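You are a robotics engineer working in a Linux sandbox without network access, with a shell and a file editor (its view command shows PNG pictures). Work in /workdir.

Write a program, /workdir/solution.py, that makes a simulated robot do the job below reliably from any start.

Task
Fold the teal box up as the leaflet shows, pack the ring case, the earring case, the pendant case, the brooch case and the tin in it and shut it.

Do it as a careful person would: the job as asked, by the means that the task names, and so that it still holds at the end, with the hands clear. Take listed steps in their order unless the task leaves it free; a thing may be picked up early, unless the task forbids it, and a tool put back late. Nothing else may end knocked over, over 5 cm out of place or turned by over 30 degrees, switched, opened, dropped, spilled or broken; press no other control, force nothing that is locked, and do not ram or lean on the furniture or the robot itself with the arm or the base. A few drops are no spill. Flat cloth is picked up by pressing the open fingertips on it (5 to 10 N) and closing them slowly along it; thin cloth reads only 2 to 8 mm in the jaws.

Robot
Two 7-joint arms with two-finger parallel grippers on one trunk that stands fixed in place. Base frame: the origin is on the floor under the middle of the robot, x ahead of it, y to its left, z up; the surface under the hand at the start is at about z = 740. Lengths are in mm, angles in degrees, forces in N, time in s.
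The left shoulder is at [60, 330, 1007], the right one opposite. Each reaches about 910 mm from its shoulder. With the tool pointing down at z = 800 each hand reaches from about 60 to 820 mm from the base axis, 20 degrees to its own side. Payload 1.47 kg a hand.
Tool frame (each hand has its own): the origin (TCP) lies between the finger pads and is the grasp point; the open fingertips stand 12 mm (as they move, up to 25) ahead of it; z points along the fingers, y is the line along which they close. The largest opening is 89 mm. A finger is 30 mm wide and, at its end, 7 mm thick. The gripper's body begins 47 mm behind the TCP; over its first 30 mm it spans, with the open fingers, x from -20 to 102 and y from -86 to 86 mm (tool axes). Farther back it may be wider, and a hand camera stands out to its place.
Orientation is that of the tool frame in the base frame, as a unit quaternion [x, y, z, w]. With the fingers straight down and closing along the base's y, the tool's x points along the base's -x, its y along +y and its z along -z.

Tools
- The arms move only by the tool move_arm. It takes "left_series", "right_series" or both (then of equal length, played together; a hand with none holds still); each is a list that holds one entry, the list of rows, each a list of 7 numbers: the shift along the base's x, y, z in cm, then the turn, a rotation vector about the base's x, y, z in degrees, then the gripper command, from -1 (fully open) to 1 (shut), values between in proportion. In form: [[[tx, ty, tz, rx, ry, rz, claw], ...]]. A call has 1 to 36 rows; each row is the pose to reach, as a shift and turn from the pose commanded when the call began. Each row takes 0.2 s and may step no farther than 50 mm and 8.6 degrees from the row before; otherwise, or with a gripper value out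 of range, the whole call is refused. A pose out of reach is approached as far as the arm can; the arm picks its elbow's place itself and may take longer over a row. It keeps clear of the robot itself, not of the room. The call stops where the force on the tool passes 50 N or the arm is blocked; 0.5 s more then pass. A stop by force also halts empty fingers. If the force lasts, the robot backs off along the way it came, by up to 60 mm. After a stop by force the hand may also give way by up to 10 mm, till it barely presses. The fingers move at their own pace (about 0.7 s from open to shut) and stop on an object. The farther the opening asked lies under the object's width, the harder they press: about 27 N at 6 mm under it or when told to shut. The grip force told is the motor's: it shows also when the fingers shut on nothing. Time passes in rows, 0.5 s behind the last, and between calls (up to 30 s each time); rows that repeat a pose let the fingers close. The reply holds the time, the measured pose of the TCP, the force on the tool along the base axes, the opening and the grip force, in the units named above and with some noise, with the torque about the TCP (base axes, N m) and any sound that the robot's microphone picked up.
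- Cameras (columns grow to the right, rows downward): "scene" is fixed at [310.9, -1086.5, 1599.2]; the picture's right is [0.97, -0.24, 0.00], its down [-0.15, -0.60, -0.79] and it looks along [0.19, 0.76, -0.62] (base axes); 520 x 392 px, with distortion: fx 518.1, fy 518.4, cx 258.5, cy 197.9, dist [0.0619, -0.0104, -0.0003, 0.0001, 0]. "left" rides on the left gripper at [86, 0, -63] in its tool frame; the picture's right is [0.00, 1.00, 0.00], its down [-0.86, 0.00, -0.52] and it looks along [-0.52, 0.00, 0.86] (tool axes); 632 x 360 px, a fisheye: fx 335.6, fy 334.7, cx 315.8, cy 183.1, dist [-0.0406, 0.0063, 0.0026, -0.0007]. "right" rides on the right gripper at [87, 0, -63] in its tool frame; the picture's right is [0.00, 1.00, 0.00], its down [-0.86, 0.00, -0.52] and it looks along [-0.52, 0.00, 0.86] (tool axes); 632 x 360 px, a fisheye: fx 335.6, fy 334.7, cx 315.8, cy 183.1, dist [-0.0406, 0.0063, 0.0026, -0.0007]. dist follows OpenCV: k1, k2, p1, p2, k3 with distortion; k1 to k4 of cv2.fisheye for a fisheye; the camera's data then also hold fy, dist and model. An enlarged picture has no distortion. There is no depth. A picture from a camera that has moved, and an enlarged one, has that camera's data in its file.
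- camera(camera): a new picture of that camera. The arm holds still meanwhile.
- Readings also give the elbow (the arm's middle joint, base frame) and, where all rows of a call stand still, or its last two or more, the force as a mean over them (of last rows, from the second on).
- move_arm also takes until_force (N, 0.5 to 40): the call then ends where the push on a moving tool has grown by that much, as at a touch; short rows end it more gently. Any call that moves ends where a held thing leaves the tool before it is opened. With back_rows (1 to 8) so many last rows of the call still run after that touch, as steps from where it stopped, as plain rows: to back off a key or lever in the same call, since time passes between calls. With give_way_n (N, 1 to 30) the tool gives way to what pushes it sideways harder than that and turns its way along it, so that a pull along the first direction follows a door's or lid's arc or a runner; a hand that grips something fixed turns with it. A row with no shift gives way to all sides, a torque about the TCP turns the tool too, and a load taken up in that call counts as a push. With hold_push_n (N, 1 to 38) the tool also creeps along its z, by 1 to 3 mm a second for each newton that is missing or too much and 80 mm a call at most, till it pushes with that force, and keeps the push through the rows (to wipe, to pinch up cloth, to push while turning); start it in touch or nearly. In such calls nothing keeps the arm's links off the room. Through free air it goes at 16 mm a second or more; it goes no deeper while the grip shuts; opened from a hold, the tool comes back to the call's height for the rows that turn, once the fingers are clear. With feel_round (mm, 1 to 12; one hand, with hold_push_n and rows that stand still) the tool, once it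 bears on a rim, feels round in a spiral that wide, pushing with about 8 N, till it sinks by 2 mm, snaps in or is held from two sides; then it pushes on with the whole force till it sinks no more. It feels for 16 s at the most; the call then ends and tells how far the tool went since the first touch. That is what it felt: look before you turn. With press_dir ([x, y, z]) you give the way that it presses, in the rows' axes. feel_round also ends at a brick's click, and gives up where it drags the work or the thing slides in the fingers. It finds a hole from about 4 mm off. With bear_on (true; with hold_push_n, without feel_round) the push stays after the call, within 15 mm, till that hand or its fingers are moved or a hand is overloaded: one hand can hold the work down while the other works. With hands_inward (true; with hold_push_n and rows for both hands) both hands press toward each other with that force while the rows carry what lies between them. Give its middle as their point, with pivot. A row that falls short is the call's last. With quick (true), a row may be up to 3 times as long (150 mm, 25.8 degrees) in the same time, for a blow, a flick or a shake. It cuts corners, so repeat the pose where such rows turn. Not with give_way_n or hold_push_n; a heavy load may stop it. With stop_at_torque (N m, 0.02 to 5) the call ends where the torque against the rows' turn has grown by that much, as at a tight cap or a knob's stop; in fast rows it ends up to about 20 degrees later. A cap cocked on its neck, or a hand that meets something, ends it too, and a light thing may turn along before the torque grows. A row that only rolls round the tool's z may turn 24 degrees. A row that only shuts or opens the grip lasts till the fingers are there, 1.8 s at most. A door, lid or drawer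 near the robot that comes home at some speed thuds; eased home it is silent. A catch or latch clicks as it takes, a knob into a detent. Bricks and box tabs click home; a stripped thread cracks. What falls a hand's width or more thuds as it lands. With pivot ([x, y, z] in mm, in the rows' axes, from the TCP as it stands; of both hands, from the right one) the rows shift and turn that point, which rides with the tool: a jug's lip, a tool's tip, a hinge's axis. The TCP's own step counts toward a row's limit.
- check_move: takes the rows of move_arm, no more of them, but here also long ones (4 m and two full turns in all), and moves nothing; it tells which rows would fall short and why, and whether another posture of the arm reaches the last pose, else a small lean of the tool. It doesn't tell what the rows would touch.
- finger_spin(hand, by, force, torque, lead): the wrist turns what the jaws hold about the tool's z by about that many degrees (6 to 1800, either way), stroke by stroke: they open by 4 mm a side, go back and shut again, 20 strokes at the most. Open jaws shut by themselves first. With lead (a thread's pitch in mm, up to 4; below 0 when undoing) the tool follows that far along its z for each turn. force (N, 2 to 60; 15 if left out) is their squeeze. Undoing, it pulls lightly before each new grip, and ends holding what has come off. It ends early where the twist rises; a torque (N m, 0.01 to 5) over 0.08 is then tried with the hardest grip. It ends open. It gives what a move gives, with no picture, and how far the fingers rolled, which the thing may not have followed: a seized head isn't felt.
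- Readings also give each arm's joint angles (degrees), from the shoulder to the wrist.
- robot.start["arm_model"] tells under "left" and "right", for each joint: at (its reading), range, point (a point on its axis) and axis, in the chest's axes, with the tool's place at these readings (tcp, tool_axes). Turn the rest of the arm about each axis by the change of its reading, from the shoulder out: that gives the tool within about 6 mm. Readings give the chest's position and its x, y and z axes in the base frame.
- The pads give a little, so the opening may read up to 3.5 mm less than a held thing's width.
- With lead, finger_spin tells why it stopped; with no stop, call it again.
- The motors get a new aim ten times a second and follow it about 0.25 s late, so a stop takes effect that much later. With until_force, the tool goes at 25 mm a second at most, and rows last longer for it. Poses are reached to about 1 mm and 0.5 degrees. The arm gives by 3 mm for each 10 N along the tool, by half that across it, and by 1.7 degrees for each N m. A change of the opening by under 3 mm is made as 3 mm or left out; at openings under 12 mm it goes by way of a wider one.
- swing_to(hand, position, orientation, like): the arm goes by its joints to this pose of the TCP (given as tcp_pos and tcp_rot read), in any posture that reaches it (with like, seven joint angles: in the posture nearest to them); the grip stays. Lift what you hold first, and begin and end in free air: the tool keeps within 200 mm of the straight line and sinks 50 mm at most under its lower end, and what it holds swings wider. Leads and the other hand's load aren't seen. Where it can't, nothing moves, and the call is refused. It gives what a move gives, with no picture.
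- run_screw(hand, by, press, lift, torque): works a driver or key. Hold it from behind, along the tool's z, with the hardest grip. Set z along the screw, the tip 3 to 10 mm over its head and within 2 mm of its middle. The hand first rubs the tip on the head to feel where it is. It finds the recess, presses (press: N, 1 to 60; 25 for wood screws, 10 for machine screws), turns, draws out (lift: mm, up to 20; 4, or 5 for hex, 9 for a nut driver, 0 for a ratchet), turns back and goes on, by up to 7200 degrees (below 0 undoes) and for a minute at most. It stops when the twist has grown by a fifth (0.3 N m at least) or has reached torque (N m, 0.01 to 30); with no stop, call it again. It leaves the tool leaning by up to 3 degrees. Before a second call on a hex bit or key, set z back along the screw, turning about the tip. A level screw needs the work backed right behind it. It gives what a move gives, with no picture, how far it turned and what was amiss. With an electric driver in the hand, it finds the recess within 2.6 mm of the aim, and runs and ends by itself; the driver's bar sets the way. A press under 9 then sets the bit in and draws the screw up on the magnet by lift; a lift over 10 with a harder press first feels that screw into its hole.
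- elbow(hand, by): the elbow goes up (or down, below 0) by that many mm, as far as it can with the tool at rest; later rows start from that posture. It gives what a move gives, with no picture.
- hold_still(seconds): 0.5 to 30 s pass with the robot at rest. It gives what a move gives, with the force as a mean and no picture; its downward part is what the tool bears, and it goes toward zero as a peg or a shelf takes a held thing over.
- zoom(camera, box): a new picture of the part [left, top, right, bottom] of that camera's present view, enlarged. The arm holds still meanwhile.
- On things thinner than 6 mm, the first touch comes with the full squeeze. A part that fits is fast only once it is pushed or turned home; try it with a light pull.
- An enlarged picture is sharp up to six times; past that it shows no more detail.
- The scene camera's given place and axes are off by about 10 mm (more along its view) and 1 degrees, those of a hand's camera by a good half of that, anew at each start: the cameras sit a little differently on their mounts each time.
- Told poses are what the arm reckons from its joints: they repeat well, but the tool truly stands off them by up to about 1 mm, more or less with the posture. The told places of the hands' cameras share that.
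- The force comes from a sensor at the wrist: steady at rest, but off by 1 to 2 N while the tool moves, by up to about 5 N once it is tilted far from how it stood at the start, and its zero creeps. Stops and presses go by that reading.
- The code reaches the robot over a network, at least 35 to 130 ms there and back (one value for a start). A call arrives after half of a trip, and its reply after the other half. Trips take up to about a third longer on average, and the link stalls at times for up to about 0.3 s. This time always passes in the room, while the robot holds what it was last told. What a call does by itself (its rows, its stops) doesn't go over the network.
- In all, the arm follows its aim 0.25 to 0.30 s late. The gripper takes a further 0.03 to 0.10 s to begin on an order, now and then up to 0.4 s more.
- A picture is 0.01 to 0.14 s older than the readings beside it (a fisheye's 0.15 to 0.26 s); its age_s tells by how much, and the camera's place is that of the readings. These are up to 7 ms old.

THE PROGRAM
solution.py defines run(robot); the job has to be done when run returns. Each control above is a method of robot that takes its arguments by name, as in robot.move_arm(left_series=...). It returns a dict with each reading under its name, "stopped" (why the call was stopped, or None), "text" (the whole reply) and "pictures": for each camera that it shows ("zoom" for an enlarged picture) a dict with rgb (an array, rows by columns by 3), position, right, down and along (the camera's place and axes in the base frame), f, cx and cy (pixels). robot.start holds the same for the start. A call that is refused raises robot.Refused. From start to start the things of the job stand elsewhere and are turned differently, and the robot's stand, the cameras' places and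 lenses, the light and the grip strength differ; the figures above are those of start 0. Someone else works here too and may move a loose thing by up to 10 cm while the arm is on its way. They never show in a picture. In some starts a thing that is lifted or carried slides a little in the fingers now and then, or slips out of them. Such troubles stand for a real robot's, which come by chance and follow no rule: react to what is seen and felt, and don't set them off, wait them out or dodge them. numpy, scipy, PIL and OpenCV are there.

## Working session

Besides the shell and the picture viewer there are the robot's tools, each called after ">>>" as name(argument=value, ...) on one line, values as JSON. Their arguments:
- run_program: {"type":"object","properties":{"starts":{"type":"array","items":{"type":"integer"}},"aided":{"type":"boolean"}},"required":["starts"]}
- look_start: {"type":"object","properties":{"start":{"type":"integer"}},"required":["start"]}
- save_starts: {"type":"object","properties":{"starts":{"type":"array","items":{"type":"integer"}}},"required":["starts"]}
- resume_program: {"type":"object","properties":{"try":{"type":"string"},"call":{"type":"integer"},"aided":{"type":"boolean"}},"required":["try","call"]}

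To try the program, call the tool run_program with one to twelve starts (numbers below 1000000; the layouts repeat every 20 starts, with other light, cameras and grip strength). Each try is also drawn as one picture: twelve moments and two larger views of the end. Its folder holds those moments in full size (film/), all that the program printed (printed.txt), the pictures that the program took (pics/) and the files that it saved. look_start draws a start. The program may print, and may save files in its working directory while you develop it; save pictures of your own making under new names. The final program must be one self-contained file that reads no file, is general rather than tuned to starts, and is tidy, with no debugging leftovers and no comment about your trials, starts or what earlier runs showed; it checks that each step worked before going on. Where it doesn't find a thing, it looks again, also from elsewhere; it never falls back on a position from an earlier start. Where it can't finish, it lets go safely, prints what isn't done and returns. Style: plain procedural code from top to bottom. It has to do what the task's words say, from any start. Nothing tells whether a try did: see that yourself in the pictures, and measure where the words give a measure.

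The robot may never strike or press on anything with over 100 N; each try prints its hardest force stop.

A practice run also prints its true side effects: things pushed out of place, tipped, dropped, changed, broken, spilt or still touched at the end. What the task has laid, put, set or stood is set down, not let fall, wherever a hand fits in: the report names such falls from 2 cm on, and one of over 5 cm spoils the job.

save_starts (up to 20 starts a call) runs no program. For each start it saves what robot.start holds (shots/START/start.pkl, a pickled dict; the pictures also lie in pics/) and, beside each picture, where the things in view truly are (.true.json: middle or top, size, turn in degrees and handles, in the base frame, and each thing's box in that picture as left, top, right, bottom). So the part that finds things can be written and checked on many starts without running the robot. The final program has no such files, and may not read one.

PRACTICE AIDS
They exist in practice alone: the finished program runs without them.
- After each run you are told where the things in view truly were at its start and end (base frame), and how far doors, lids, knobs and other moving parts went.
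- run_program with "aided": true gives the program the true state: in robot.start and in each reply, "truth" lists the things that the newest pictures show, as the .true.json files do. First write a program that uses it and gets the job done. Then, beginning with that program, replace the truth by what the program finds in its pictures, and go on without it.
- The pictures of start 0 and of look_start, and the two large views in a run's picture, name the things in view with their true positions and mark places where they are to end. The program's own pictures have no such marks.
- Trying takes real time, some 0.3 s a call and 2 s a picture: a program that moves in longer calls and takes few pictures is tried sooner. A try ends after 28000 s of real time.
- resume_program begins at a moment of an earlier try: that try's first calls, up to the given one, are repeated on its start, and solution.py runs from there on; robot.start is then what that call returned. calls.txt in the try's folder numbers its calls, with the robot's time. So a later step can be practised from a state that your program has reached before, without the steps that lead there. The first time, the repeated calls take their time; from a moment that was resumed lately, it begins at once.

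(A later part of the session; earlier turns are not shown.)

>>> run_program(starts=[2,5,12,16,18,1], aided=true)

```text
start 2: the program ran to its end; ended at 31 s after 24 calls; force stops 0; side effects: none; picture: runs/039_start2/film.png
truly, at the start (base frame, mm): teal box middle [588.0, -73.0, 741.0], turned 157.0 degrees; ring case middle [519.0, 265.0, 756.0], turned 149.0 degrees; teal box inside top [587.0, -75.0, 743.0], turned 157.0 degrees; earring case middle [456.0, 370.0, 753.0], turned -144.0 degrees; pendant case middle [700.0, 304.0, 753.0], turned -63.0 degrees; brooch case middle [563.0, -498.0, 754.0], turned -24.0 degrees; tin middle [672.0, -435.0, 752.0], turned -118.0 degrees; teal box right lid wing middle [391.0, -229.0, 741.0], turned to 0.0 degrees (shut 90.0, open 0.0); teal box right back ear middle [425.0, -121.0, 741.0], turned to 0.0 degrees (shut 90.0, open 0.0); teal box lid middle [503.0, -272.0, 741.0], turned to 0.0 degrees (shut 90.0, open 0.0); teal box back wall middle [544.0, -175.0, 741.0], turned to -0.0 degrees (shut 90.0, open 0.0); teal box lid flap middle [463.0, -365.0, 741.0], turned to 0.0 degrees (shut 90.0, open 0.0); teal box right front ear middle [510.0, 77.0, 741.0], turned to -0.0 degrees (shut 90.0, open 0.0); teal box right side middle [467.0, -22.0, 741.0], turned to 0.0 degrees (shut 90.0, open 0.0); teal box left lid wing middle [611.0, -322.0, 741.0], turned to 0.0 degrees (shut 90.0, open 0.0); teal box left back ear middle [665.0, -224.0, 741.0], turned to 0.0 degrees (shut 90.0, open 0.0)
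truly, at the end (base frame, mm): teal box middle [588.0, -73.0, 741.0], turned 157.0 degrees; ring case middle [519.0, 265.0, 756.0], turned 149.0 degrees; teal box inside top [587.0, -75.0, 743.0], turned 157.0 degrees; earring case middle [456.0, 370.0, 753.0], turned -144.0 degrees; pendant case middle [700.0, 304.0, 753.0], turned -63.0 degrees; brooch case middle [563.0, -498.0, 754.0], turned -24.0 degrees; tin middle [672.0, -435.0, 752.0], turned -118.0 degrees; teal box lid middle [503.0, -272.0, 741.0], turned to 0.0 degrees (shut 90.0, open 0.0); teal box right lid wing middle [391.0, -229.0, 741.0], turned to 0.0 degrees (shut 90.0, open 0.0); teal box back wall middle [544.0, -175.0, 741.0], turned to -0.0 degrees (shut 90.0, open 0.0); teal box lid flap middle [463.0, -365.0, 741.0], turned to 0.0 degrees (shut 90.0, open 0.0); teal box left lid wing middle [611.0, -322.0, 741.0], turned to 0.0 degrees (shut 90.0, open 0.0); teal box right back ear middle [425.0, -121.0, 741.0], turned to 0.0 degrees (shut 90.0, open 0.0); teal box right front ear middle [510.0, 77.0, 741.0], turned to -0.0 degrees (shut 90.0, open 0.0); teal box left back ear middle [665.0, -224.0, 741.0], turned to 0.0 degrees (shut 90.0, open 0.0); teal box right side middle [467.0, -22.0, 741.0], turned to 0.0 degrees (shut 90.0, open 0.0)
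truly, parts that move: teal box right lid wing turns from 90 (shut) to 0 (open) degrees: 0 at the start, 0 to 0 on the way, 0 at the end; teal box right back ear turns from 90 (shut) to 0 (open) degrees: 0 at the start, 0 to 0 on the way, 0 at the end; teal box lid turns from 90 (shut) to 0 (open) degrees: 0 at the start, 0 to 0 on the way, 0 at the end; teal box back wall turns from 90 (shut) to 0 (open) degrees: -0 at the start, -0 to -0 on the way, -0 at the end; teal box lid flap turns from 90 (shut) to 0 (open) degrees: 0 at the start, 0 to 0 on the way, 0 at the end; teal box right front ear turns from 90 (shut) to 0 (open) degrees: -0 at the start, -0 to -0 on the way, -0 at the end; teal box right side turns from 90 (shut) to 0 (open) degrees: 0 at the start, 0 to 0 on the way, 0 at the end; teal box left lid wing turns from 90 (shut) to 0 (open) degrees: 0 at the start, 0 to 0 on the way, 0 at the end

start 5: the program ran to its end; ended at 31 s after 24 calls; force stops 0; side effects: none; picture: runs/039_start5/film.png
truly, at the start (base frame, mm): teal box middle [530.0, -30.0, 741.0], turned 164.0 degrees; ring case middle [580.0, 345.0, 756.0], turned -146.0 degrees; teal box inside top [529.0, -32.0, 743.0], turned 164.0 degrees; earring case middle [472.0, 257.0, 753.0], turned -38.0 degrees; pendant case middle [761.0, 92.0, 753.0], turned 39.0 degrees; brooch case middle [650.0, -489.0, 754.0], turned 76.0 degrees; tin middle [493.0, -461.0, 752.0], turned 140.0 degrees; teal box right front ear middle [435.0, 110.0, 741.0], turned to -0.0 degrees (shut 90.0, open 0.0); teal box right side middle [404.0, 7.0, 741.0], turned to 0.0 degrees (shut 90.0, open 0.0); teal box front wall middle [561.0, 76.0, 741.0], turned to -0.0 degrees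 (shut 90.0, open 0.0); teal box wall top middle [570.0, 107.0, 741.0], turned to -0.0 degrees (shut 90.0, open 0.0); teal box inner wall middle [579.0, 138.0, 741.0], turned to -0.0 degrees (shut 90.0, open 0.0); teal box right lid wing middle [353.0, -207.0, 741.0], turned to 0.0 degrees (shut 90.0, open 0.0); teal box lid middle [469.0, -238.0, 741.0], turned to 0.0 degrees (shut 90.0, open 0.0); teal box right back ear middle [374.0, -97.0, 741.0], turned to 0.0 degrees (shut 90.0, open 0.0); teal box lid flap middle [440.0, -335.0, 741.0], turned to 0.0 degrees (shut 90.0, open 0.0)
truly, at the end (base frame, mm): teal box middle [530.0, -30.0, 741.0], turned 164.0 degrees; ring case middle [580.0, 345.0, 756.0], turned -146.0 degrees; teal box inside top [529.0, -32.0, 743.0], turned 164.0 degrees; earring case middle [472.0, 257.0, 753.0], turned -38.0 degrees; pendant case middle [761.0, 92.0, 753.0], turned 39.0 degrees; brooch case middle [650.0, -489.0, 754.0], turned 76.0 degrees; tin middle [493.0, -461.0, 752.0], turned 140.0 degrees; teal box lid middle [469.0, -238.0, 741.0], turned to 0.0 degrees (shut 90.0, open 0.0); teal box lid flap middle [440.0, -335.0, 741.0], turned to 0.0 degrees (shut 90.0, open 0.0); teal box left lid wing middle [582.0, -275.0, 741.0], turned to 0.0 degrees (shut 90.0, open 0.0); teal box back wall middle [499.0, -136.0, 741.0], turned to -0.0 degrees (shut 90.0, open 0.0); teal box right lid wing middle [353.0, -207.0, 741.0], turned to 0.0 degrees (shut 90.0, open 0.0); teal box right front ear middle [435.0, 110.0, 741.0], turned to -0.0 degrees (shut 90.0, open 0.0); teal box inner wall middle [579.0, 138.0, 741.0], turned to -0.0 degrees (shut 90.0, open 0.0); teal box left back ear middle [625.0, -170.0, 741.0], turned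 to 0.0 degrees (shut 90.0, open 0.0); teal box wall top middle [570.0, 107.0, 741.0], turned to -0.0 degrees (shut 90.0, open 0.0)
truly, parts that move: teal box right front ear turns from 90 (shut) to 0 (open) degrees: -0 at the start, -0 to -0 on the way, -0 at the end; teal box right side turns from 90 (shut) to 0 (open) degrees: 0 at the start, 0 to 0 on the way, 0 at the end; teal box front wall turns from 90 (shut) to 0 (open) degrees: -0 at the start, -0 to -0 on the way, -0 at the end; teal box wall top turns from 90 (shut) to 0 (open) degrees: -0 at the start, -0 to -0 on the way, -0 at the end; teal box inner wall turns from 90 (shut) to 0 (open) degrees: -0 at the start, -0 to -0 on the way, -0 at the end; teal box right lid wing turns from 90 (shut) to 0 (open) degrees: 0 at the start, 0 to 0 on the way, 0 at the end; teal box lid turns from 90 (shut) to 0 (open) degrees: 0 at the start, 0 to 0 on the way, 0 at the end; teal box right back ear turns from 90 (shut) to 0 (open) degrees: 0 at the start, 0 to 0 on the way, 0 at the end

start 12: the program ran to its end; ended at 29 s after 24 calls; force stops 0; side effects: none; picture: runs/039_start12/film.png
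truly, at the start (base frame, mm): teal box middle [579.0, -55.0, 741.0], turned 6.0 degrees; ring case middle [535.0, 372.0, 756.0], turned 177.0 degrees; teal box inside top [579.0, -54.0, 743.0], turned 6.0 degrees; earring case middle [696.0, 507.0, 753.0], turned 13.0 degrees; pendant case middle [427.0, 357.0, 753.0], turned 87.0 degrees; brooch case middle [435.0, -238.0, 754.0], turned -26.0 degrees; tin middle [536.0, -342.0, 752.0], turned -148.0 degrees; teal box lid flap middle [545.0, 260.0, 741.0], turned to 0.0 degrees (shut 90.0, open 0.0); teal box left lid wing middle [437.0, 150.0, 741.0], turned to 0.0 degrees (shut 90.0, open 0.0); teal box lid middle [556.0, 160.0, 741.0], turned to 0.0 degrees (shut 90.0, open 0.0); teal box left side middle [449.0, -69.0, 741.0], turned to 0.0 degrees (shut 90.0, open 0.0); teal box left front ear middle [461.0, -176.0, 741.0], turned to -0.0 degrees (shut 90.0, open 0.0); teal box left back ear middle [438.0, 38.0, 741.0], turned to 0.0 degrees (shut 90.0, open 0.0); teal box front wall middle [591.0, -165.0, 741.0], turned to -0.0 degrees (shut 90.0, open 0.0); teal box back wall middle [567.0, 55.0, 741.0], turned to -0.0 degrees (shut 90.0, open 0.0); teal box right lid wing middle [674.0, 176.0, 741.0], turned to 0.0 degrees (shut 90.0, open 0.0)
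truly, at the end (base frame, mm): teal box middle [579.0, -55.0, 741.0], turned 6.0 degrees; ring case middle [535.0, 372.0, 756.0], turned 177.0 degrees; teal box inside top [579.0, -54.0, 743.0], turned 6.0 degrees; earring case middle [696.0, 507.0, 753.0], turned 13.0 degrees; pendant case middle [427.0, 357.0, 753.0], turned 87.0 degrees; brooch case middle [435.0, -238.0, 754.0], turned -26.0 degrees; tin middle [536.0, -342.0, 752.0], turned -148.0 degrees; teal box lid flap middle [545.0, 260.0, 741.0], turned to 0.0 degrees (shut 90.0, open 0.0); teal box left front ear middle [461.0, -176.0, 741.0], turned to -0.0 degrees (shut 90.0, open 0.0); teal box left lid wing middle [437.0, 150.0, 741.0], turned to 0.0 degrees (shut 90.0, open 0.0); teal box inner wall middle [598.0, -229.0, 741.0], turned to -0.0 degrees (shut 90.0, open 0.0); teal box lid middle [556.0, 160.0, 741.0], turned to 0.0 degrees (shut 90.0, open 0.0); teal box wall top middle [594.0, -198.0, 741.0], turned to -0.0 degrees (shut 90.0, open 0.0); teal box front wall middle [591.0, -165.0, 741.0], turned to -0.0 degrees (shut 90.0, open 0.0); filigree ring middle [500.0, -425.0, 745.0], turned -3.0 degrees; plain band middle [557.0, -440.0, 745.0], turned -162.0 degrees
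truly, parts that move: teal box lid flap turns from 90 (shut) to 0 (open) degrees: 0 at the start, 0 to 0 on the way, 0 at the end; teal box left lid wing turns from 90 (shut) to 0 (open) degrees: 0 at the start, 0 to 0 on the way, 0 at the end; teal box lid turns from 90 (shut) to 0 (open) degrees: 0 at the start, 0 to 0 on the way, 0 at the end; teal box left side turns from 90 (shut) to 0 (open) degrees: 0 at the start, 0 to 0 on the way, 0 at the end; teal box left front ear turns from 90 (shut) to 0 (open) degrees: -0 at the start, -0 to -0 on the way, -0 at the end; teal box left back ear turns from 90 (shut) to 0 (open) degrees: 0 at the start, 0 to 0 on the way, 0 at the end; teal box front wall turns from 90 (shut) to 0 (open) degrees: -0 at the start, -0 to -0 on the way, -0 at the end; teal box back wall turns from 90 (shut) to 0 (open) degrees: -0 at the start, -0 to -0 on the way, -0 at the end

start 16: the program ran to its end; ended at 29 s after 24 calls; force stops 0; side effects: none; picture: runs/039_start16/film.png
truly, at the start (base frame, mm): teal box middle [372.0, 113.0, 741.0], turned -166.0 degrees; ring case middle [565.0, 391.0, 756.0], turned 112.0 degrees; teal box inside top [373.0, 112.0, 743.0], turned -166.0 degrees; earring case middle [477.0, 438.0, 753.0], turned 127.0 degrees; pendant case middle [662.0, 388.0, 753.0], turned -45.0 degrees; brooch case middle [358.0, -344.0, 754.0], turned -86.0 degrees; tin middle [463.0, -275.0, 752.0], turned 33.0 degrees; teal box lid middle [426.0, -96.0, 741.0], turned to 0.0 degrees (shut 90.0, open 0.0); teal box lid flap middle [451.0, -194.0, 741.0], turned to 0.0 degrees (shut 90.0, open 0.0); teal box left lid wing middle [543.0, -70.0, 741.0], turned to 0.0 degrees (shut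 90.0, open 0.0); teal box back wall middle [400.0, 6.0, 741.0], turned to -0.0 degrees (shut 90.0, open 0.0); teal box right lid wing middle [311.0, -129.0, 741.0], turned to 0.0 degrees (shut 90.0, open 0.0); teal box inner wall middle [329.0, 283.0, 741.0], turned to -0.0 degrees (shut 90.0, open 0.0); teal box wall top middle [336.0, 252.0, 741.0], turned to -0.0 degrees (shut 90.0, open 0.0); teal box front wall middle [345.0, 221.0, 741.0], turned to -0.0 degrees (shut 90.0, open 0.0); teal box left back ear middle [525.0, 42.0, 741.0], turned to 0.0 degrees (shut 90.0, open 0.0)
truly, at the end (base frame, mm): teal box middle [372.0, 113.0, 741.0], turned -166.0 degrees; ring case middle [565.0, 391.0, 756.0], turned 112.0 degrees; teal box inside top [373.0, 112.0, 743.0], turned -166.0 degrees; earring case middle [477.0, 438.0, 753.0], turned 127.0 degrees; pendant case middle [662.0, 388.0, 753.0], turned -45.0 degrees; brooch case middle [358.0, -344.0, 754.0], turned -86.0 degrees; tin middle [463.0, -275.0, 752.0], turned 33.0 degrees; teal box left front ear middle [472.0, 250.0, 741.0], turned to -0.0 degrees (shut 90.0, open 0.0); teal box lid flap middle [451.0, -194.0, 741.0], turned to 0.0 degrees (shut 90.0, open 0.0); teal box left side middle [499.0, 146.0, 741.0], turned to 0.0 degrees (shut 90.0, open 0.0); teal box front wall middle [345.0, 221.0, 741.0], turned to -0.0 degrees (shut 90.0, open 0.0); teal box wall top middle [336.0, 252.0, 741.0], turned to -0.0 degrees (shut 90.0, open 0.0); teal box inner wall middle [329.0, 283.0, 741.0], turned to -0.0 degrees (shut 90.0, open 0.0); filigree ring middle [523.0, -430.0, 745.0], turned -95.0 degrees; teal box lid middle [426.0, -96.0, 741.0], turned to 0.0 degrees (shut 90.0, open 0.0); filigree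 ring middle [465.0, -450.0, 745.0], turned -70.0 degrees
truly, parts that move: teal box lid turns from 90 (shut) to 0 (open) degrees: 0 at the start, 0 to 0 on the way, 0 at the end; teal box lid flap turns from 90 (shut) to 0 (open) degrees: 0 at the start, 0 to 0 on the way, 0 at the end; teal box left lid wing turns from 90 (shut) to 0 (open) degrees: 0 at the start, 0 to 0 on the way, 0 at the end; teal box back wall turns from 90 (shut) to 0 (open) degrees: -0 at the start, -0 to -0 on the way, -0 at the end; teal box right lid wing turns from 90 (shut) to 0 (open) degrees: 0 at the start, 0 to 0 on the way, 0 at the end; teal box inner wall turns from 90 (shut) to 0 (open) degrees: -0 at the start, -0 to -0 on the way, -0 at the end; teal box wall top turns from 90 (shut) to 0 (open) degrees: -0 at the start, -0 to -0 on the way, -0 at the end; teal box front wall turns from 90 (shut) to 0 (open) degrees: -0 at the start, -0 to -0 on the way, -0 at the end

start 18: the program ran to its end; ended at 35 s after 24 calls; force stops 0; side effects: none; picture: runs/039_start18/film.png
truly, at the start (base frame, mm): teal box middle [563.0, -13.0, 741.0], turned 159.0 degrees; ring case middle [548.0, 330.0, 756.0], turned 9.0 degrees; teal box inside top [563.0, -15.0, 743.0], turned 159.0 degrees; earring case middle [770.0, 236.0, 753.0], turned -135.0 degrees; pendant case middle [702.0, 402.0, 753.0], turned -87.0 degrees; brooch case middle [864.0, -341.0, 754.0], turned 76.0 degrees; tin middle [715.0, -340.0, 752.0], turned -104.0 degrees; file tray middle [480.0, -710.0, 747.0], turned -90.0 degrees; rough signet middle [567.0, -595.0, 745.0], turned 64.0 degrees; filigree ring middle [550.0, -525.0, 745.0], turned -3.0 degrees; filigree ring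 middle [630.0, -605.0, 745.0], turned -28.0 degrees; plain band middle [607.0, -540.0, 745.0], turned -162.0 degrees; hand file middle [658.0, -816.0, 748.0], turned 8.0 degrees; teal box right front ear middle [480.0, 134.0, 741.0], turned to -0.0 degrees (shut 90.0, open 0.0); filigree ring middle [665.0, -550.0, 745.0], turned -70.0 degrees; filigree ring middle [700.0, -605.0, 745.0], turned 131.0 degrees
truly, at the end (base frame, mm): teal box middle [563.0, -13.0, 741.0], turned 159.0 degrees; ring case middle [548.0, 330.0, 756.0], turned 9.0 degrees; teal box inside top [563.0, -15.0, 743.0], turned 159.0 degrees; earring case middle [770.0, 236.0, 753.0], turned -135.0 degrees; pendant case middle [702.0, 402.0, 753.0], turned -87.0 degrees; brooch case middle [864.0, -341.0, 754.0], turned 76.0 degrees; tin middle [715.0, -340.0, 752.0], turned -104.0 degrees; teal box lid middle [486.0, -215.0, 741.0], turned to -0.0 degrees (shut 90.0, open 0.0); teal box lid flap middle [450.0, -309.0, 741.0], turned to 0.0 degrees (shut 90.0, open 0.0); teal box left lid wing middle [596.0, -261.0, 741.0], turned to 0.0 degrees (shut 90.0, open 0.0); teal box right front ear middle [480.0, 134.0, 741.0], turned to -0.0 degrees (shut 90.0, open 0.0); teal box right lid wing middle [373.0, -176.0, 741.0], turned to 0.0 degrees (shut 90.0, open 0.0); teal box back wall middle [524.0, -117.0, 741.0], turned to -0.0 degrees (shut 90.0, open 0.0); teal box inner wall middle [626.0, 150.0, 741.0], turned to -0.0 degrees (shut 90.0, open 0.0); teal box wall top middle [615.0, 120.0, 741.0], turned to -0.0 degrees (shut 90.0, open 0.0); teal box left back ear middle [647.0, -161.0, 741.0], turned to 0.0 degrees (shut 90.0, open 0.0)
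truly, parts that move: teal box right front ear turns from 90 (shut) to 0 (open) degrees: -0 at the start, -0 to -0 on the way, -0 at the end; teal box right side turns from 90 (shut) to 0 (open) degrees: 0 at the start, 0 to 0 on the way, 0 at the end; teal box wall top turns from 90 (shut) to 0 (open) degrees: -0 at the start, -0 to -0 on the way, -0 at the end; teal box front wall turns from 90 (shut) to 0 (open) degrees: -0 at the start, -0 to -0 on the way, -0 at the end; teal box lid flap turns from 90 (shut) to 0 (open) degrees: 0 at the start, 0 to 0 on the way, 0 at the end; teal box lid turns from 90 (shut) to 0 (open) degrees: -0 at the start, -0 to -0 on the way, -0 at the end; teal box right lid wing turns from 90 (shut) to 0 (open) degrees: 0 at the start, 0 to 0 on the way, 0 at the end; teal box left lid wing turns from 90 (shut) to 0 (open) degrees: 0 at the start, 0 to 0 on the way, 0 at the end

start 1: the program ran to its end; ended at 34 s after 24 calls; force stops 0; side effects: none; picture: runs/039_start1/film.png
truly, at the start (base frame, mm): teal box middle [453.0, 142.0, 741.0], turned 144.0 degrees; ring case middle [555.0, 439.0, 756.0], turned -121.0 degrees; teal box inside top [452.0, 141.0, 743.0], turned 144.0 degrees; earring case middle [405.0, 417.0, 753.0], turned -133.0 degrees; pendant case middle [384.0, 560.0, 753.0], turned 70.0 degrees; brooch case middle [514.0, -178.0, 754.0], turned 130.0 degrees; tin middle [336.0, -277.0, 752.0], turned 109.0 degrees; teal box left back ear middle [494.0, -22.0, 741.0], turned to 0.0 degrees (shut 90.0, open 0.0); teal box back wall middle [387.0, 53.0, 741.0], turned to -0.0 degrees (shut 90.0, open 0.0); teal box left side middle [558.0, 65.0, 741.0], turned to 0.0 degrees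 (shut 90.0, open 0.0); teal box left lid wing middle [419.0, -106.0, 741.0], turned to 0.0 degrees (shut 90.0, open 0.0); teal box lid middle [325.0, -32.0, 741.0], turned to -0.0 degrees (shut 90.0, open 0.0); teal box left front ear middle [621.0, 152.0, 741.0], turned to -0.0 degrees (shut 90.0, open 0.0); teal box right back ear middle [284.0, 132.0, 741.0], turned to 0.0 degrees (shut 90.0, open 0.0); teal box lid flap middle [265.0, -114.0, 741.0], turned to 0.0 degrees (shut 90.0, open 0.0); leaflet middle [767.0, 0.0, 873.0], turned -105.0 degrees
truly, at the end (base frame, mm): teal box middle [453.0, 142.0, 741.0], turned 144.0 degrees; ring case middle [555.0, 439.0, 756.0], turned -121.0 degrees; teal box inside top [452.0, 141.0, 743.0], turned 144.0 degrees; earring case middle [405.0, 417.0, 753.0], turned -133.0 degrees; pendant case middle [384.0, 560.0, 753.0], turned 70.0 degrees; brooch case middle [514.0, -178.0, 754.0], turned 130.0 degrees; tin middle [336.0, -277.0, 752.0], turned 109.0 degrees; teal box front wall middle [518.0, 231.0, 741.0], turned to -0.0 degrees (shut 90.0, open 0.0); teal box wall top middle [537.0, 258.0, 741.0], turned to -0.0 degrees (shut 90.0, open 0.0); teal box inner wall middle [556.0, 283.0, 741.0], turned to -0.0 degrees (shut 90.0, open 0.0); teal box right front ear middle [411.0, 306.0, 741.0], turned to -0.0 degrees (shut 90.0, open 0.0); plain band middle [457.0, -390.0, 745.0], turned -162.0 degrees; filigree ring middle [400.0, -375.0, 745.0], turned -3.0 degrees; filigree ring middle [515.0, -400.0, 745.0], turned -70.0 degrees; teal box right side middle [347.0, 219.0, 741.0], turned to 0.0 degrees (shut 90.0, open 0.0); filigree ring middle [573.0, -380.0, 745.0], turned -95.0 degrees
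truly, parts that move: teal box left back ear turns from 90 (shut) to 0 (open) degrees: 0 at the start, 0 to 0 on the way, 0 at the end; teal box back wall turns from 90 (shut) to 0 (open) degrees: -0 at the start, -0 to -0 on the way, -0 at the end; teal box left side turns from 90 (shut) to 0 (open) degrees: 0 at the start, 0 to 0 on the way, 0 at the end; teal box left lid wing turns from 90 (shut) to 0 (open) degrees: 0 at the start, 0 to 0 on the way, 0 at the end; teal box lid turns from 90 (shut) to 0 (open) degrees: -0 at the start, -0 to -0 on the way, -0 at the end; teal box left front ear turns from 90 (shut) to 0 (open) degrees: -0 at the start, -0 to -0 on the way, -0 at the end; teal box right back ear turns from 90 (shut) to 0 (open) degrees: 0 at the start, 0 to 0 on the way, 0 at the end; teal box lid flap turns from 90 (shut) to 0 (open) degrees: 0 at the start, 0 to 0 on the way, 0 at the end
```

```bash
cd /workdir; ls runs | tail -6; dev/L 039; ls runs/039*/ runs/039*/pics | head -40
```

```text
039_start1
039_start12
039_start16
039_start18
039_start2
039_start5
left [3.2, -26.2, -2.5, 120.1, -0.9, 86.3, -88.9]
right [0.9, -26.3, -0.6, 120.2, -0.4, 86.3, -89.5]
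left [36.7, -27.5, -0.1, 124.4, 0.0, 83.2, -126.5] [-0.3 -0.1  0.2]
left [22.7, 8.6, -0.2, 87.8, 0.2, 83.7, 22.5] [0.  0.  0.1]
left [7.1, -10.4, 2.1, 109.6, 0.5, 80.7, 99.0] [-0.2 -0.2  0. ]
right [36.8, -27.9, -0.2, 124.8, -0.1, 82.9, -126.6] [-0.4  0.   0. ]
right [22.3, 8.5, 0.2, 88.1, 0.0, 83.5, 22.3] [ 0.3 -0.6  0.4]
right [7.2, -10.2, 2.0, 109.3, 0.3, 80.9, 99.0] [ 0.3 -0.4 -0.2]
runs/039_start1/:
calls.txt
film
film.png
log.txt
pics
printed.txt
rec.pkl
solution.py

runs/039_start1/pics:
000_left.json
000_left.png
000_right.json
000_right.png
000_scene.json
000_scene.png
005_left.json
005_left.png
009_left.json
009_left.png
012_left.json
012_left.png
016_left.json
016_left.png
017_right.json
017_right.png
020_right.json
020_right.png
024_right.json
024_right.png
027_right.json
027_right.png
028_scene.json
028_scene.png

runs/039_start12/:
calls.txt
film
film.png
```

```bash
cd /workdir && ls && ls dev src runs | head -150
```

```text
dev
pics
runs
shots
solution.py
src
start0
v
dev:
L
e1.py
e10.py
e11.py
e12.py
e13.py
e14.py
e15.py
e16.py
e17.py
e18.py
e19.py
e2.py
e20.py
e21.py
e22.py
e23.py
e24.py
e25.py
e26.py
e3.py
e4.py
e5.py
e6.py
e7.py
e8.py
e9.py
hook.py
lay.py
lib0.py
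lib1.py
lib2.py
lib3.py
lib4.py
lib5.py
lib6.py
lib7.py
m.py
reach.py
rect.py
s1.py
top.py

runs:
002_start7
004_start0
005_start0
006_start0
007_start0
008_start0
009_start0
010_start0
011_start0
012_start0
013_start0
014_start0
015_start0
016_start0
017_start0
018_start0
019_start0
020_start0
021_start0
022_start0
023_start0
024_start0
025_start0
026_start0
027_start0
028_start0
029_start0
030_start0
031_start0
032_start0
033_start0
034_start0
035_start0
036_start0
037_start0
038_start0
039_start1
039_start12
039_start16
039_start18
039_start2
039_start5

src:
a_core.py
```

```bash
cd /workdir && cat src/a_core.py && cat dev/hook.py && cat dev/s1.py && cat dev/L && cat dev/m.py
```

```text
"""Fold the teal mailer box, pack the four cases and the tin in it, and shut it.

Box frame: the origin lies on the table under the middle of the box's floor, u points
away from the robot, v toward the front wall, z up. The "front" hand is the one on the
front wall's side, the "back" hand the one on the lid's side.
Lengths are in mm, angles in degrees, forces in N.
"""
import cv2
import numpy as np
from scipy.spatial.transform import Rotation

SIDE = {"left": 1, "right": -1}
UP = np.array([0.0, 0.0, 1.0])
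FULL_GAP = 88.9
REACH = (250.0, 685.0)      # span of wrist distances from the shoulder that work well

S = {}                      # what the program knows: aims, readings, the box's pose


class Failed(Exception):
    """A step could not be done."""


# ---------------------------------------------------------------- geometry

def vec(*values):
    return np.array(values, float)


def unit(v):
    return np.asarray(v, float) / np.linalg.norm(v)


def cs(angle):
    return np.cos(np.radians(angle)), np.sin(np.radians(angle))


def heading(angle):
    return vec(*cs(angle), 0)


def bearing(v):
    return np.degrees(np.arctan2(v[1], v[0]))


def wrap(angle):
    return (angle + 180) % 360 - 180


def turn(rotvec):
    return Rotation.from_rotvec(rotvec, degrees=True).as_matrix()


def frame(z, x):
    """Tool axes with the fingers along z and the camera on the side of x."""
    z = unit(z)
    x = unit(np.asarray(x, float) - z * np.dot(x, z))
    return np.column_stack([x, np.cross(z, x), z])


def shoulder(hand):
    return vec(60, 330 * SIDE[hand], 1007)


def stretch(hand, point, fingers):
    """Distance from the shoulder to the wrist with the fingertips at that point."""
    return np.linalg.norm(point - 272 * fingers - shoulder(hand), axis=-1)


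def finger_length(gap):
    """How far the fingertips stand ahead of the TCP at this opening."""
    return np.sqrt(55 ** 2 - (gap / 2 - 8.6) ** 2) - 30


# ---------------------------------------------------------------- moving

def command(name, **arguments):
    S["reply"] = getattr(S["robot"], name)(**arguments)
    return S["reply"]


def measured(hand):
    reply = S["reply"]
    return vec(*reply[hand + "_tcp_pos"]), Rotation.from_quat(reply[hand + "_tcp_rot"]).as_matrix()


def opening(hand):
    return S["reply"][hand + "_finger_gap"]


def raw_force(hand):
    reply = S["reply"]
    return vec(*reply.get(hand + "_mean force", reply[hand + "_contact_force"]))


def rows_along(paths, step):
    """Cut paths of (position, axes, gap) waypoints into rows, equally many for each hand."""
    rows = {hand: [] for hand in paths}
    last = {hand: S["aim"][hand] for hand in paths}
    for waypoints in zip(*paths.values()):
        count, legs = 1, {}
        for hand, waypoint in zip(paths, waypoints):
            p0, R0, gap0 = last[hand]
            p, R, gap = last[hand] = tuple(a if b is None else b for a, b in zip(last[hand], waypoint))
            spin = Rotation.from_matrix(R @ R0.T).as_rotvec(degrees=True)
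            legs[hand] = p0, R0, gap0, p - p0, spin, gap - gap0
            count = max(count, np.linalg.norm(p - p0) / step, np.linalg.norm(spin) / 7, abs(gap - gap0) / 20)
        count = int(np.ceil(count - 1e-6))
        for hand, (p0, R0, gap0, shift, spin, widen) in legs.items():
            for k in np.arange(1, count + 1) / count:
                rows[hand].append((p0 + k * shift, turn(k * spin) @ R0, gap0 + k * widen))
    return {hand: series + series[-1:] * 2 for hand, series in rows.items()}


def move_hands(paths, step=15, **options):
    """Follow the paths and come to rest. Returns True if the move ran to its end."""
    rows = rows_along(paths, step)
    count = len(next(iter(rows.values())))
    for first in range(0, count, 36):
        series = {}
        for hand in paths:
            p0, R0, _ = S["aim"][hand]
            series[hand + "_series"] = [[
                [*((p - p0) / 10).tolist(), *Rotation.from_matrix(R @ R0.T).as_rotvec(degrees=True).tolist(),
                 float(np.clip(1 - 2 * gap / FULL_GAP, -1, 1))] for p, R, gap in rows[hand][first:first + 36]]]
        reply = command("move_arm", **series, **options)
        short = "out of reach" in reply["text"]
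        for hand in paths:
            p, R, gap = rows[hand][first:first + 36][-1]
            S["aim"][hand] = (*measured(hand), gap) if reply["stopped"] or short else (p, R, gap)
        if short:
            raise Failed("a pose was out of reach")
        if reply["stopped"]:
            if "passed its limit" in reply["stopped"] or "blocked" in reply["stopped"]:
                raise Failed("the arm ran into something")
            return False
    return True


def move(hand, *waypoints, **options):
    return move_hands({hand: waypoints}, **options)


def shift(hand, by, **options):
    return move(hand, (S["aim"][hand][0] + by, None, None), **options)


def set_gap(hand, gap):
    move(hand, (None, None, gap), *[(None, None, None)] * 2)


def tare(hand):
    """With the hand at rest in free air: take its pose as the aim and its force as zero."""
    if np.linalg.norm(measured(hand)[0] - S["aim"][hand][0]) > 1.5:
        S["aim"][hand] = (*measured(hand), S["aim"][hand][2])
    S["zero"][hand] = raw_force(hand)


def swing(hand, position, axes):
    """Go there by the joints, with the elbow up and the wrist's roll inside its range."""
    out = position - 200 * axes[:, 2] - shoulder(hand)
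    extra = np.hypot(*out[:2]) - 450
    roll = np.clip(wrap(bearing(axes[:, 0]) - bearing(out)), -170, 170)
    like = [-SIDE[hand] * bearing(out), 0.2 * extra, 0, 115 - 0.22 * extra, 0, 65, SIDE[hand] * roll]
    reply = command("swing_to", hand=hand, position=position.tolist(),
                    orientation=Rotation.from_matrix(axes).as_quat().tolist(), like=[float(q) for q in like])
    if reply["stopped"]:
        S["aim"][hand] = (*measured(hand), S["aim"][hand][2])
        raise Failed("the arm ran into something")
    S["aim"][hand] = (position, axes, S["aim"][hand][2])


# ======== dev harness
import pickle as _pk, builtins as _bi
np.set_printoptions(suppress=True,linewidth=200,precision=1)
def log(*a):
    with open('log.txt','a') as f: f.write(' '.join(str(x) for x in a)+'\n')
_command=command; _N=[0]
def command(name,**kw):
    aim=dict(S['aim']); r=_command(name,**kw); _N[0]+=1
    rec=dict(n=_N[0],name=name,kw=kw,aim=aim,reply=r,state={k:v for k,v in S.items() if k in('box','angles','mount','table','hands')})
    if name not in('camera','zoom'): rec['reply']={k:v for k,v in r.items() if k!='pictures'}
    with open('rec.pkl','ab') as f: _pk.dump(rec,f)
    if r.get('stopped') or 'heard' in r['text']: log('   call',_N[0],'t',r['time'],(r.get('stopped') or '')[:60],[l for l in r['text'].split('\n') if 'heard' in l])
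    return r
def run(robot):
    S.update(robot=robot,reply=robot.start,zero={}); S['aim']={h:(*measured(h),opening(h)) for h in SIDE}
    move_hands({h:[(vec(*measured(h)[0][:2],1090),None,0)] for h in SIDE},step=40)
    for h,s in SIDE.items(): swing(h,vec(400,s*330,1100),frame(-UP,(0,-s,0))); log(h,S['reply'][h+'_joint angles'])
    for h,s in SIDE.items():
        command('camera',camera=h)
        for p,x in (((330,s*130),(-1,-s*.3,0)),((540,s*130),(1,0,0)),((480,s*260),(0,s,0))):
            swing(h,vec(*p,1080),frame(-UP,x)); move(h,(None,None,None)); log(h,S['reply'][h+'_joint angles'],measured(h)[0]-S['aim'][h][0])
            command('camera',camera=h)
    command('camera',camera='scene')
#!/bin/bash
cat $(ls -d /workdir/runs/${1}* | tail -1)/log.txt | cut -c1-${2:-230}
import sys,glob,cv2,numpy as np,os
run=sorted(glob.glob('/workdir/runs/*'))[-1] if sys.argv[1]=='.' else glob.glob(f'/workdir/runs/{sys.argv[1]}*')[0]
cols=int(sys.argv[2]); sc=float(sys.argv[3])
fs=[]
for a in sys.argv[4:]: fs+=sorted(glob.glob(f'{run}/{a}.png'),key=os.path.getmtime if not a.startswith(('pics','film')) else None)
ims=[]
for f in fs:
    im=cv2.imread(f); im=cv2.resize(im,None,fx=sc,fy=sc,interpolation=cv2.INTER_AREA); im=(255*(im/255.)**.75).astype(np.uint8)
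    cv2.putText(im,os.path.basename(f)[:-4],(3,14),0,.5,(0,0,255),1); ims.append(im)
h=max(i.shape[0] for i in ims);w=max(i.shape[1] for i in ims)
ims=[np.pad(i,((0,h-i.shape[0]),(0,w-i.shape[1]),(0,0))) for i in ims]
while len(ims)%cols: ims.append(ims[0]*0)
cv2.imwrite('/workdir/v/m.png',np.vstack([np.hstack(ims[i:i+cols]) for i in range(0,len(ims),cols)])); print(run,len(fs))
```

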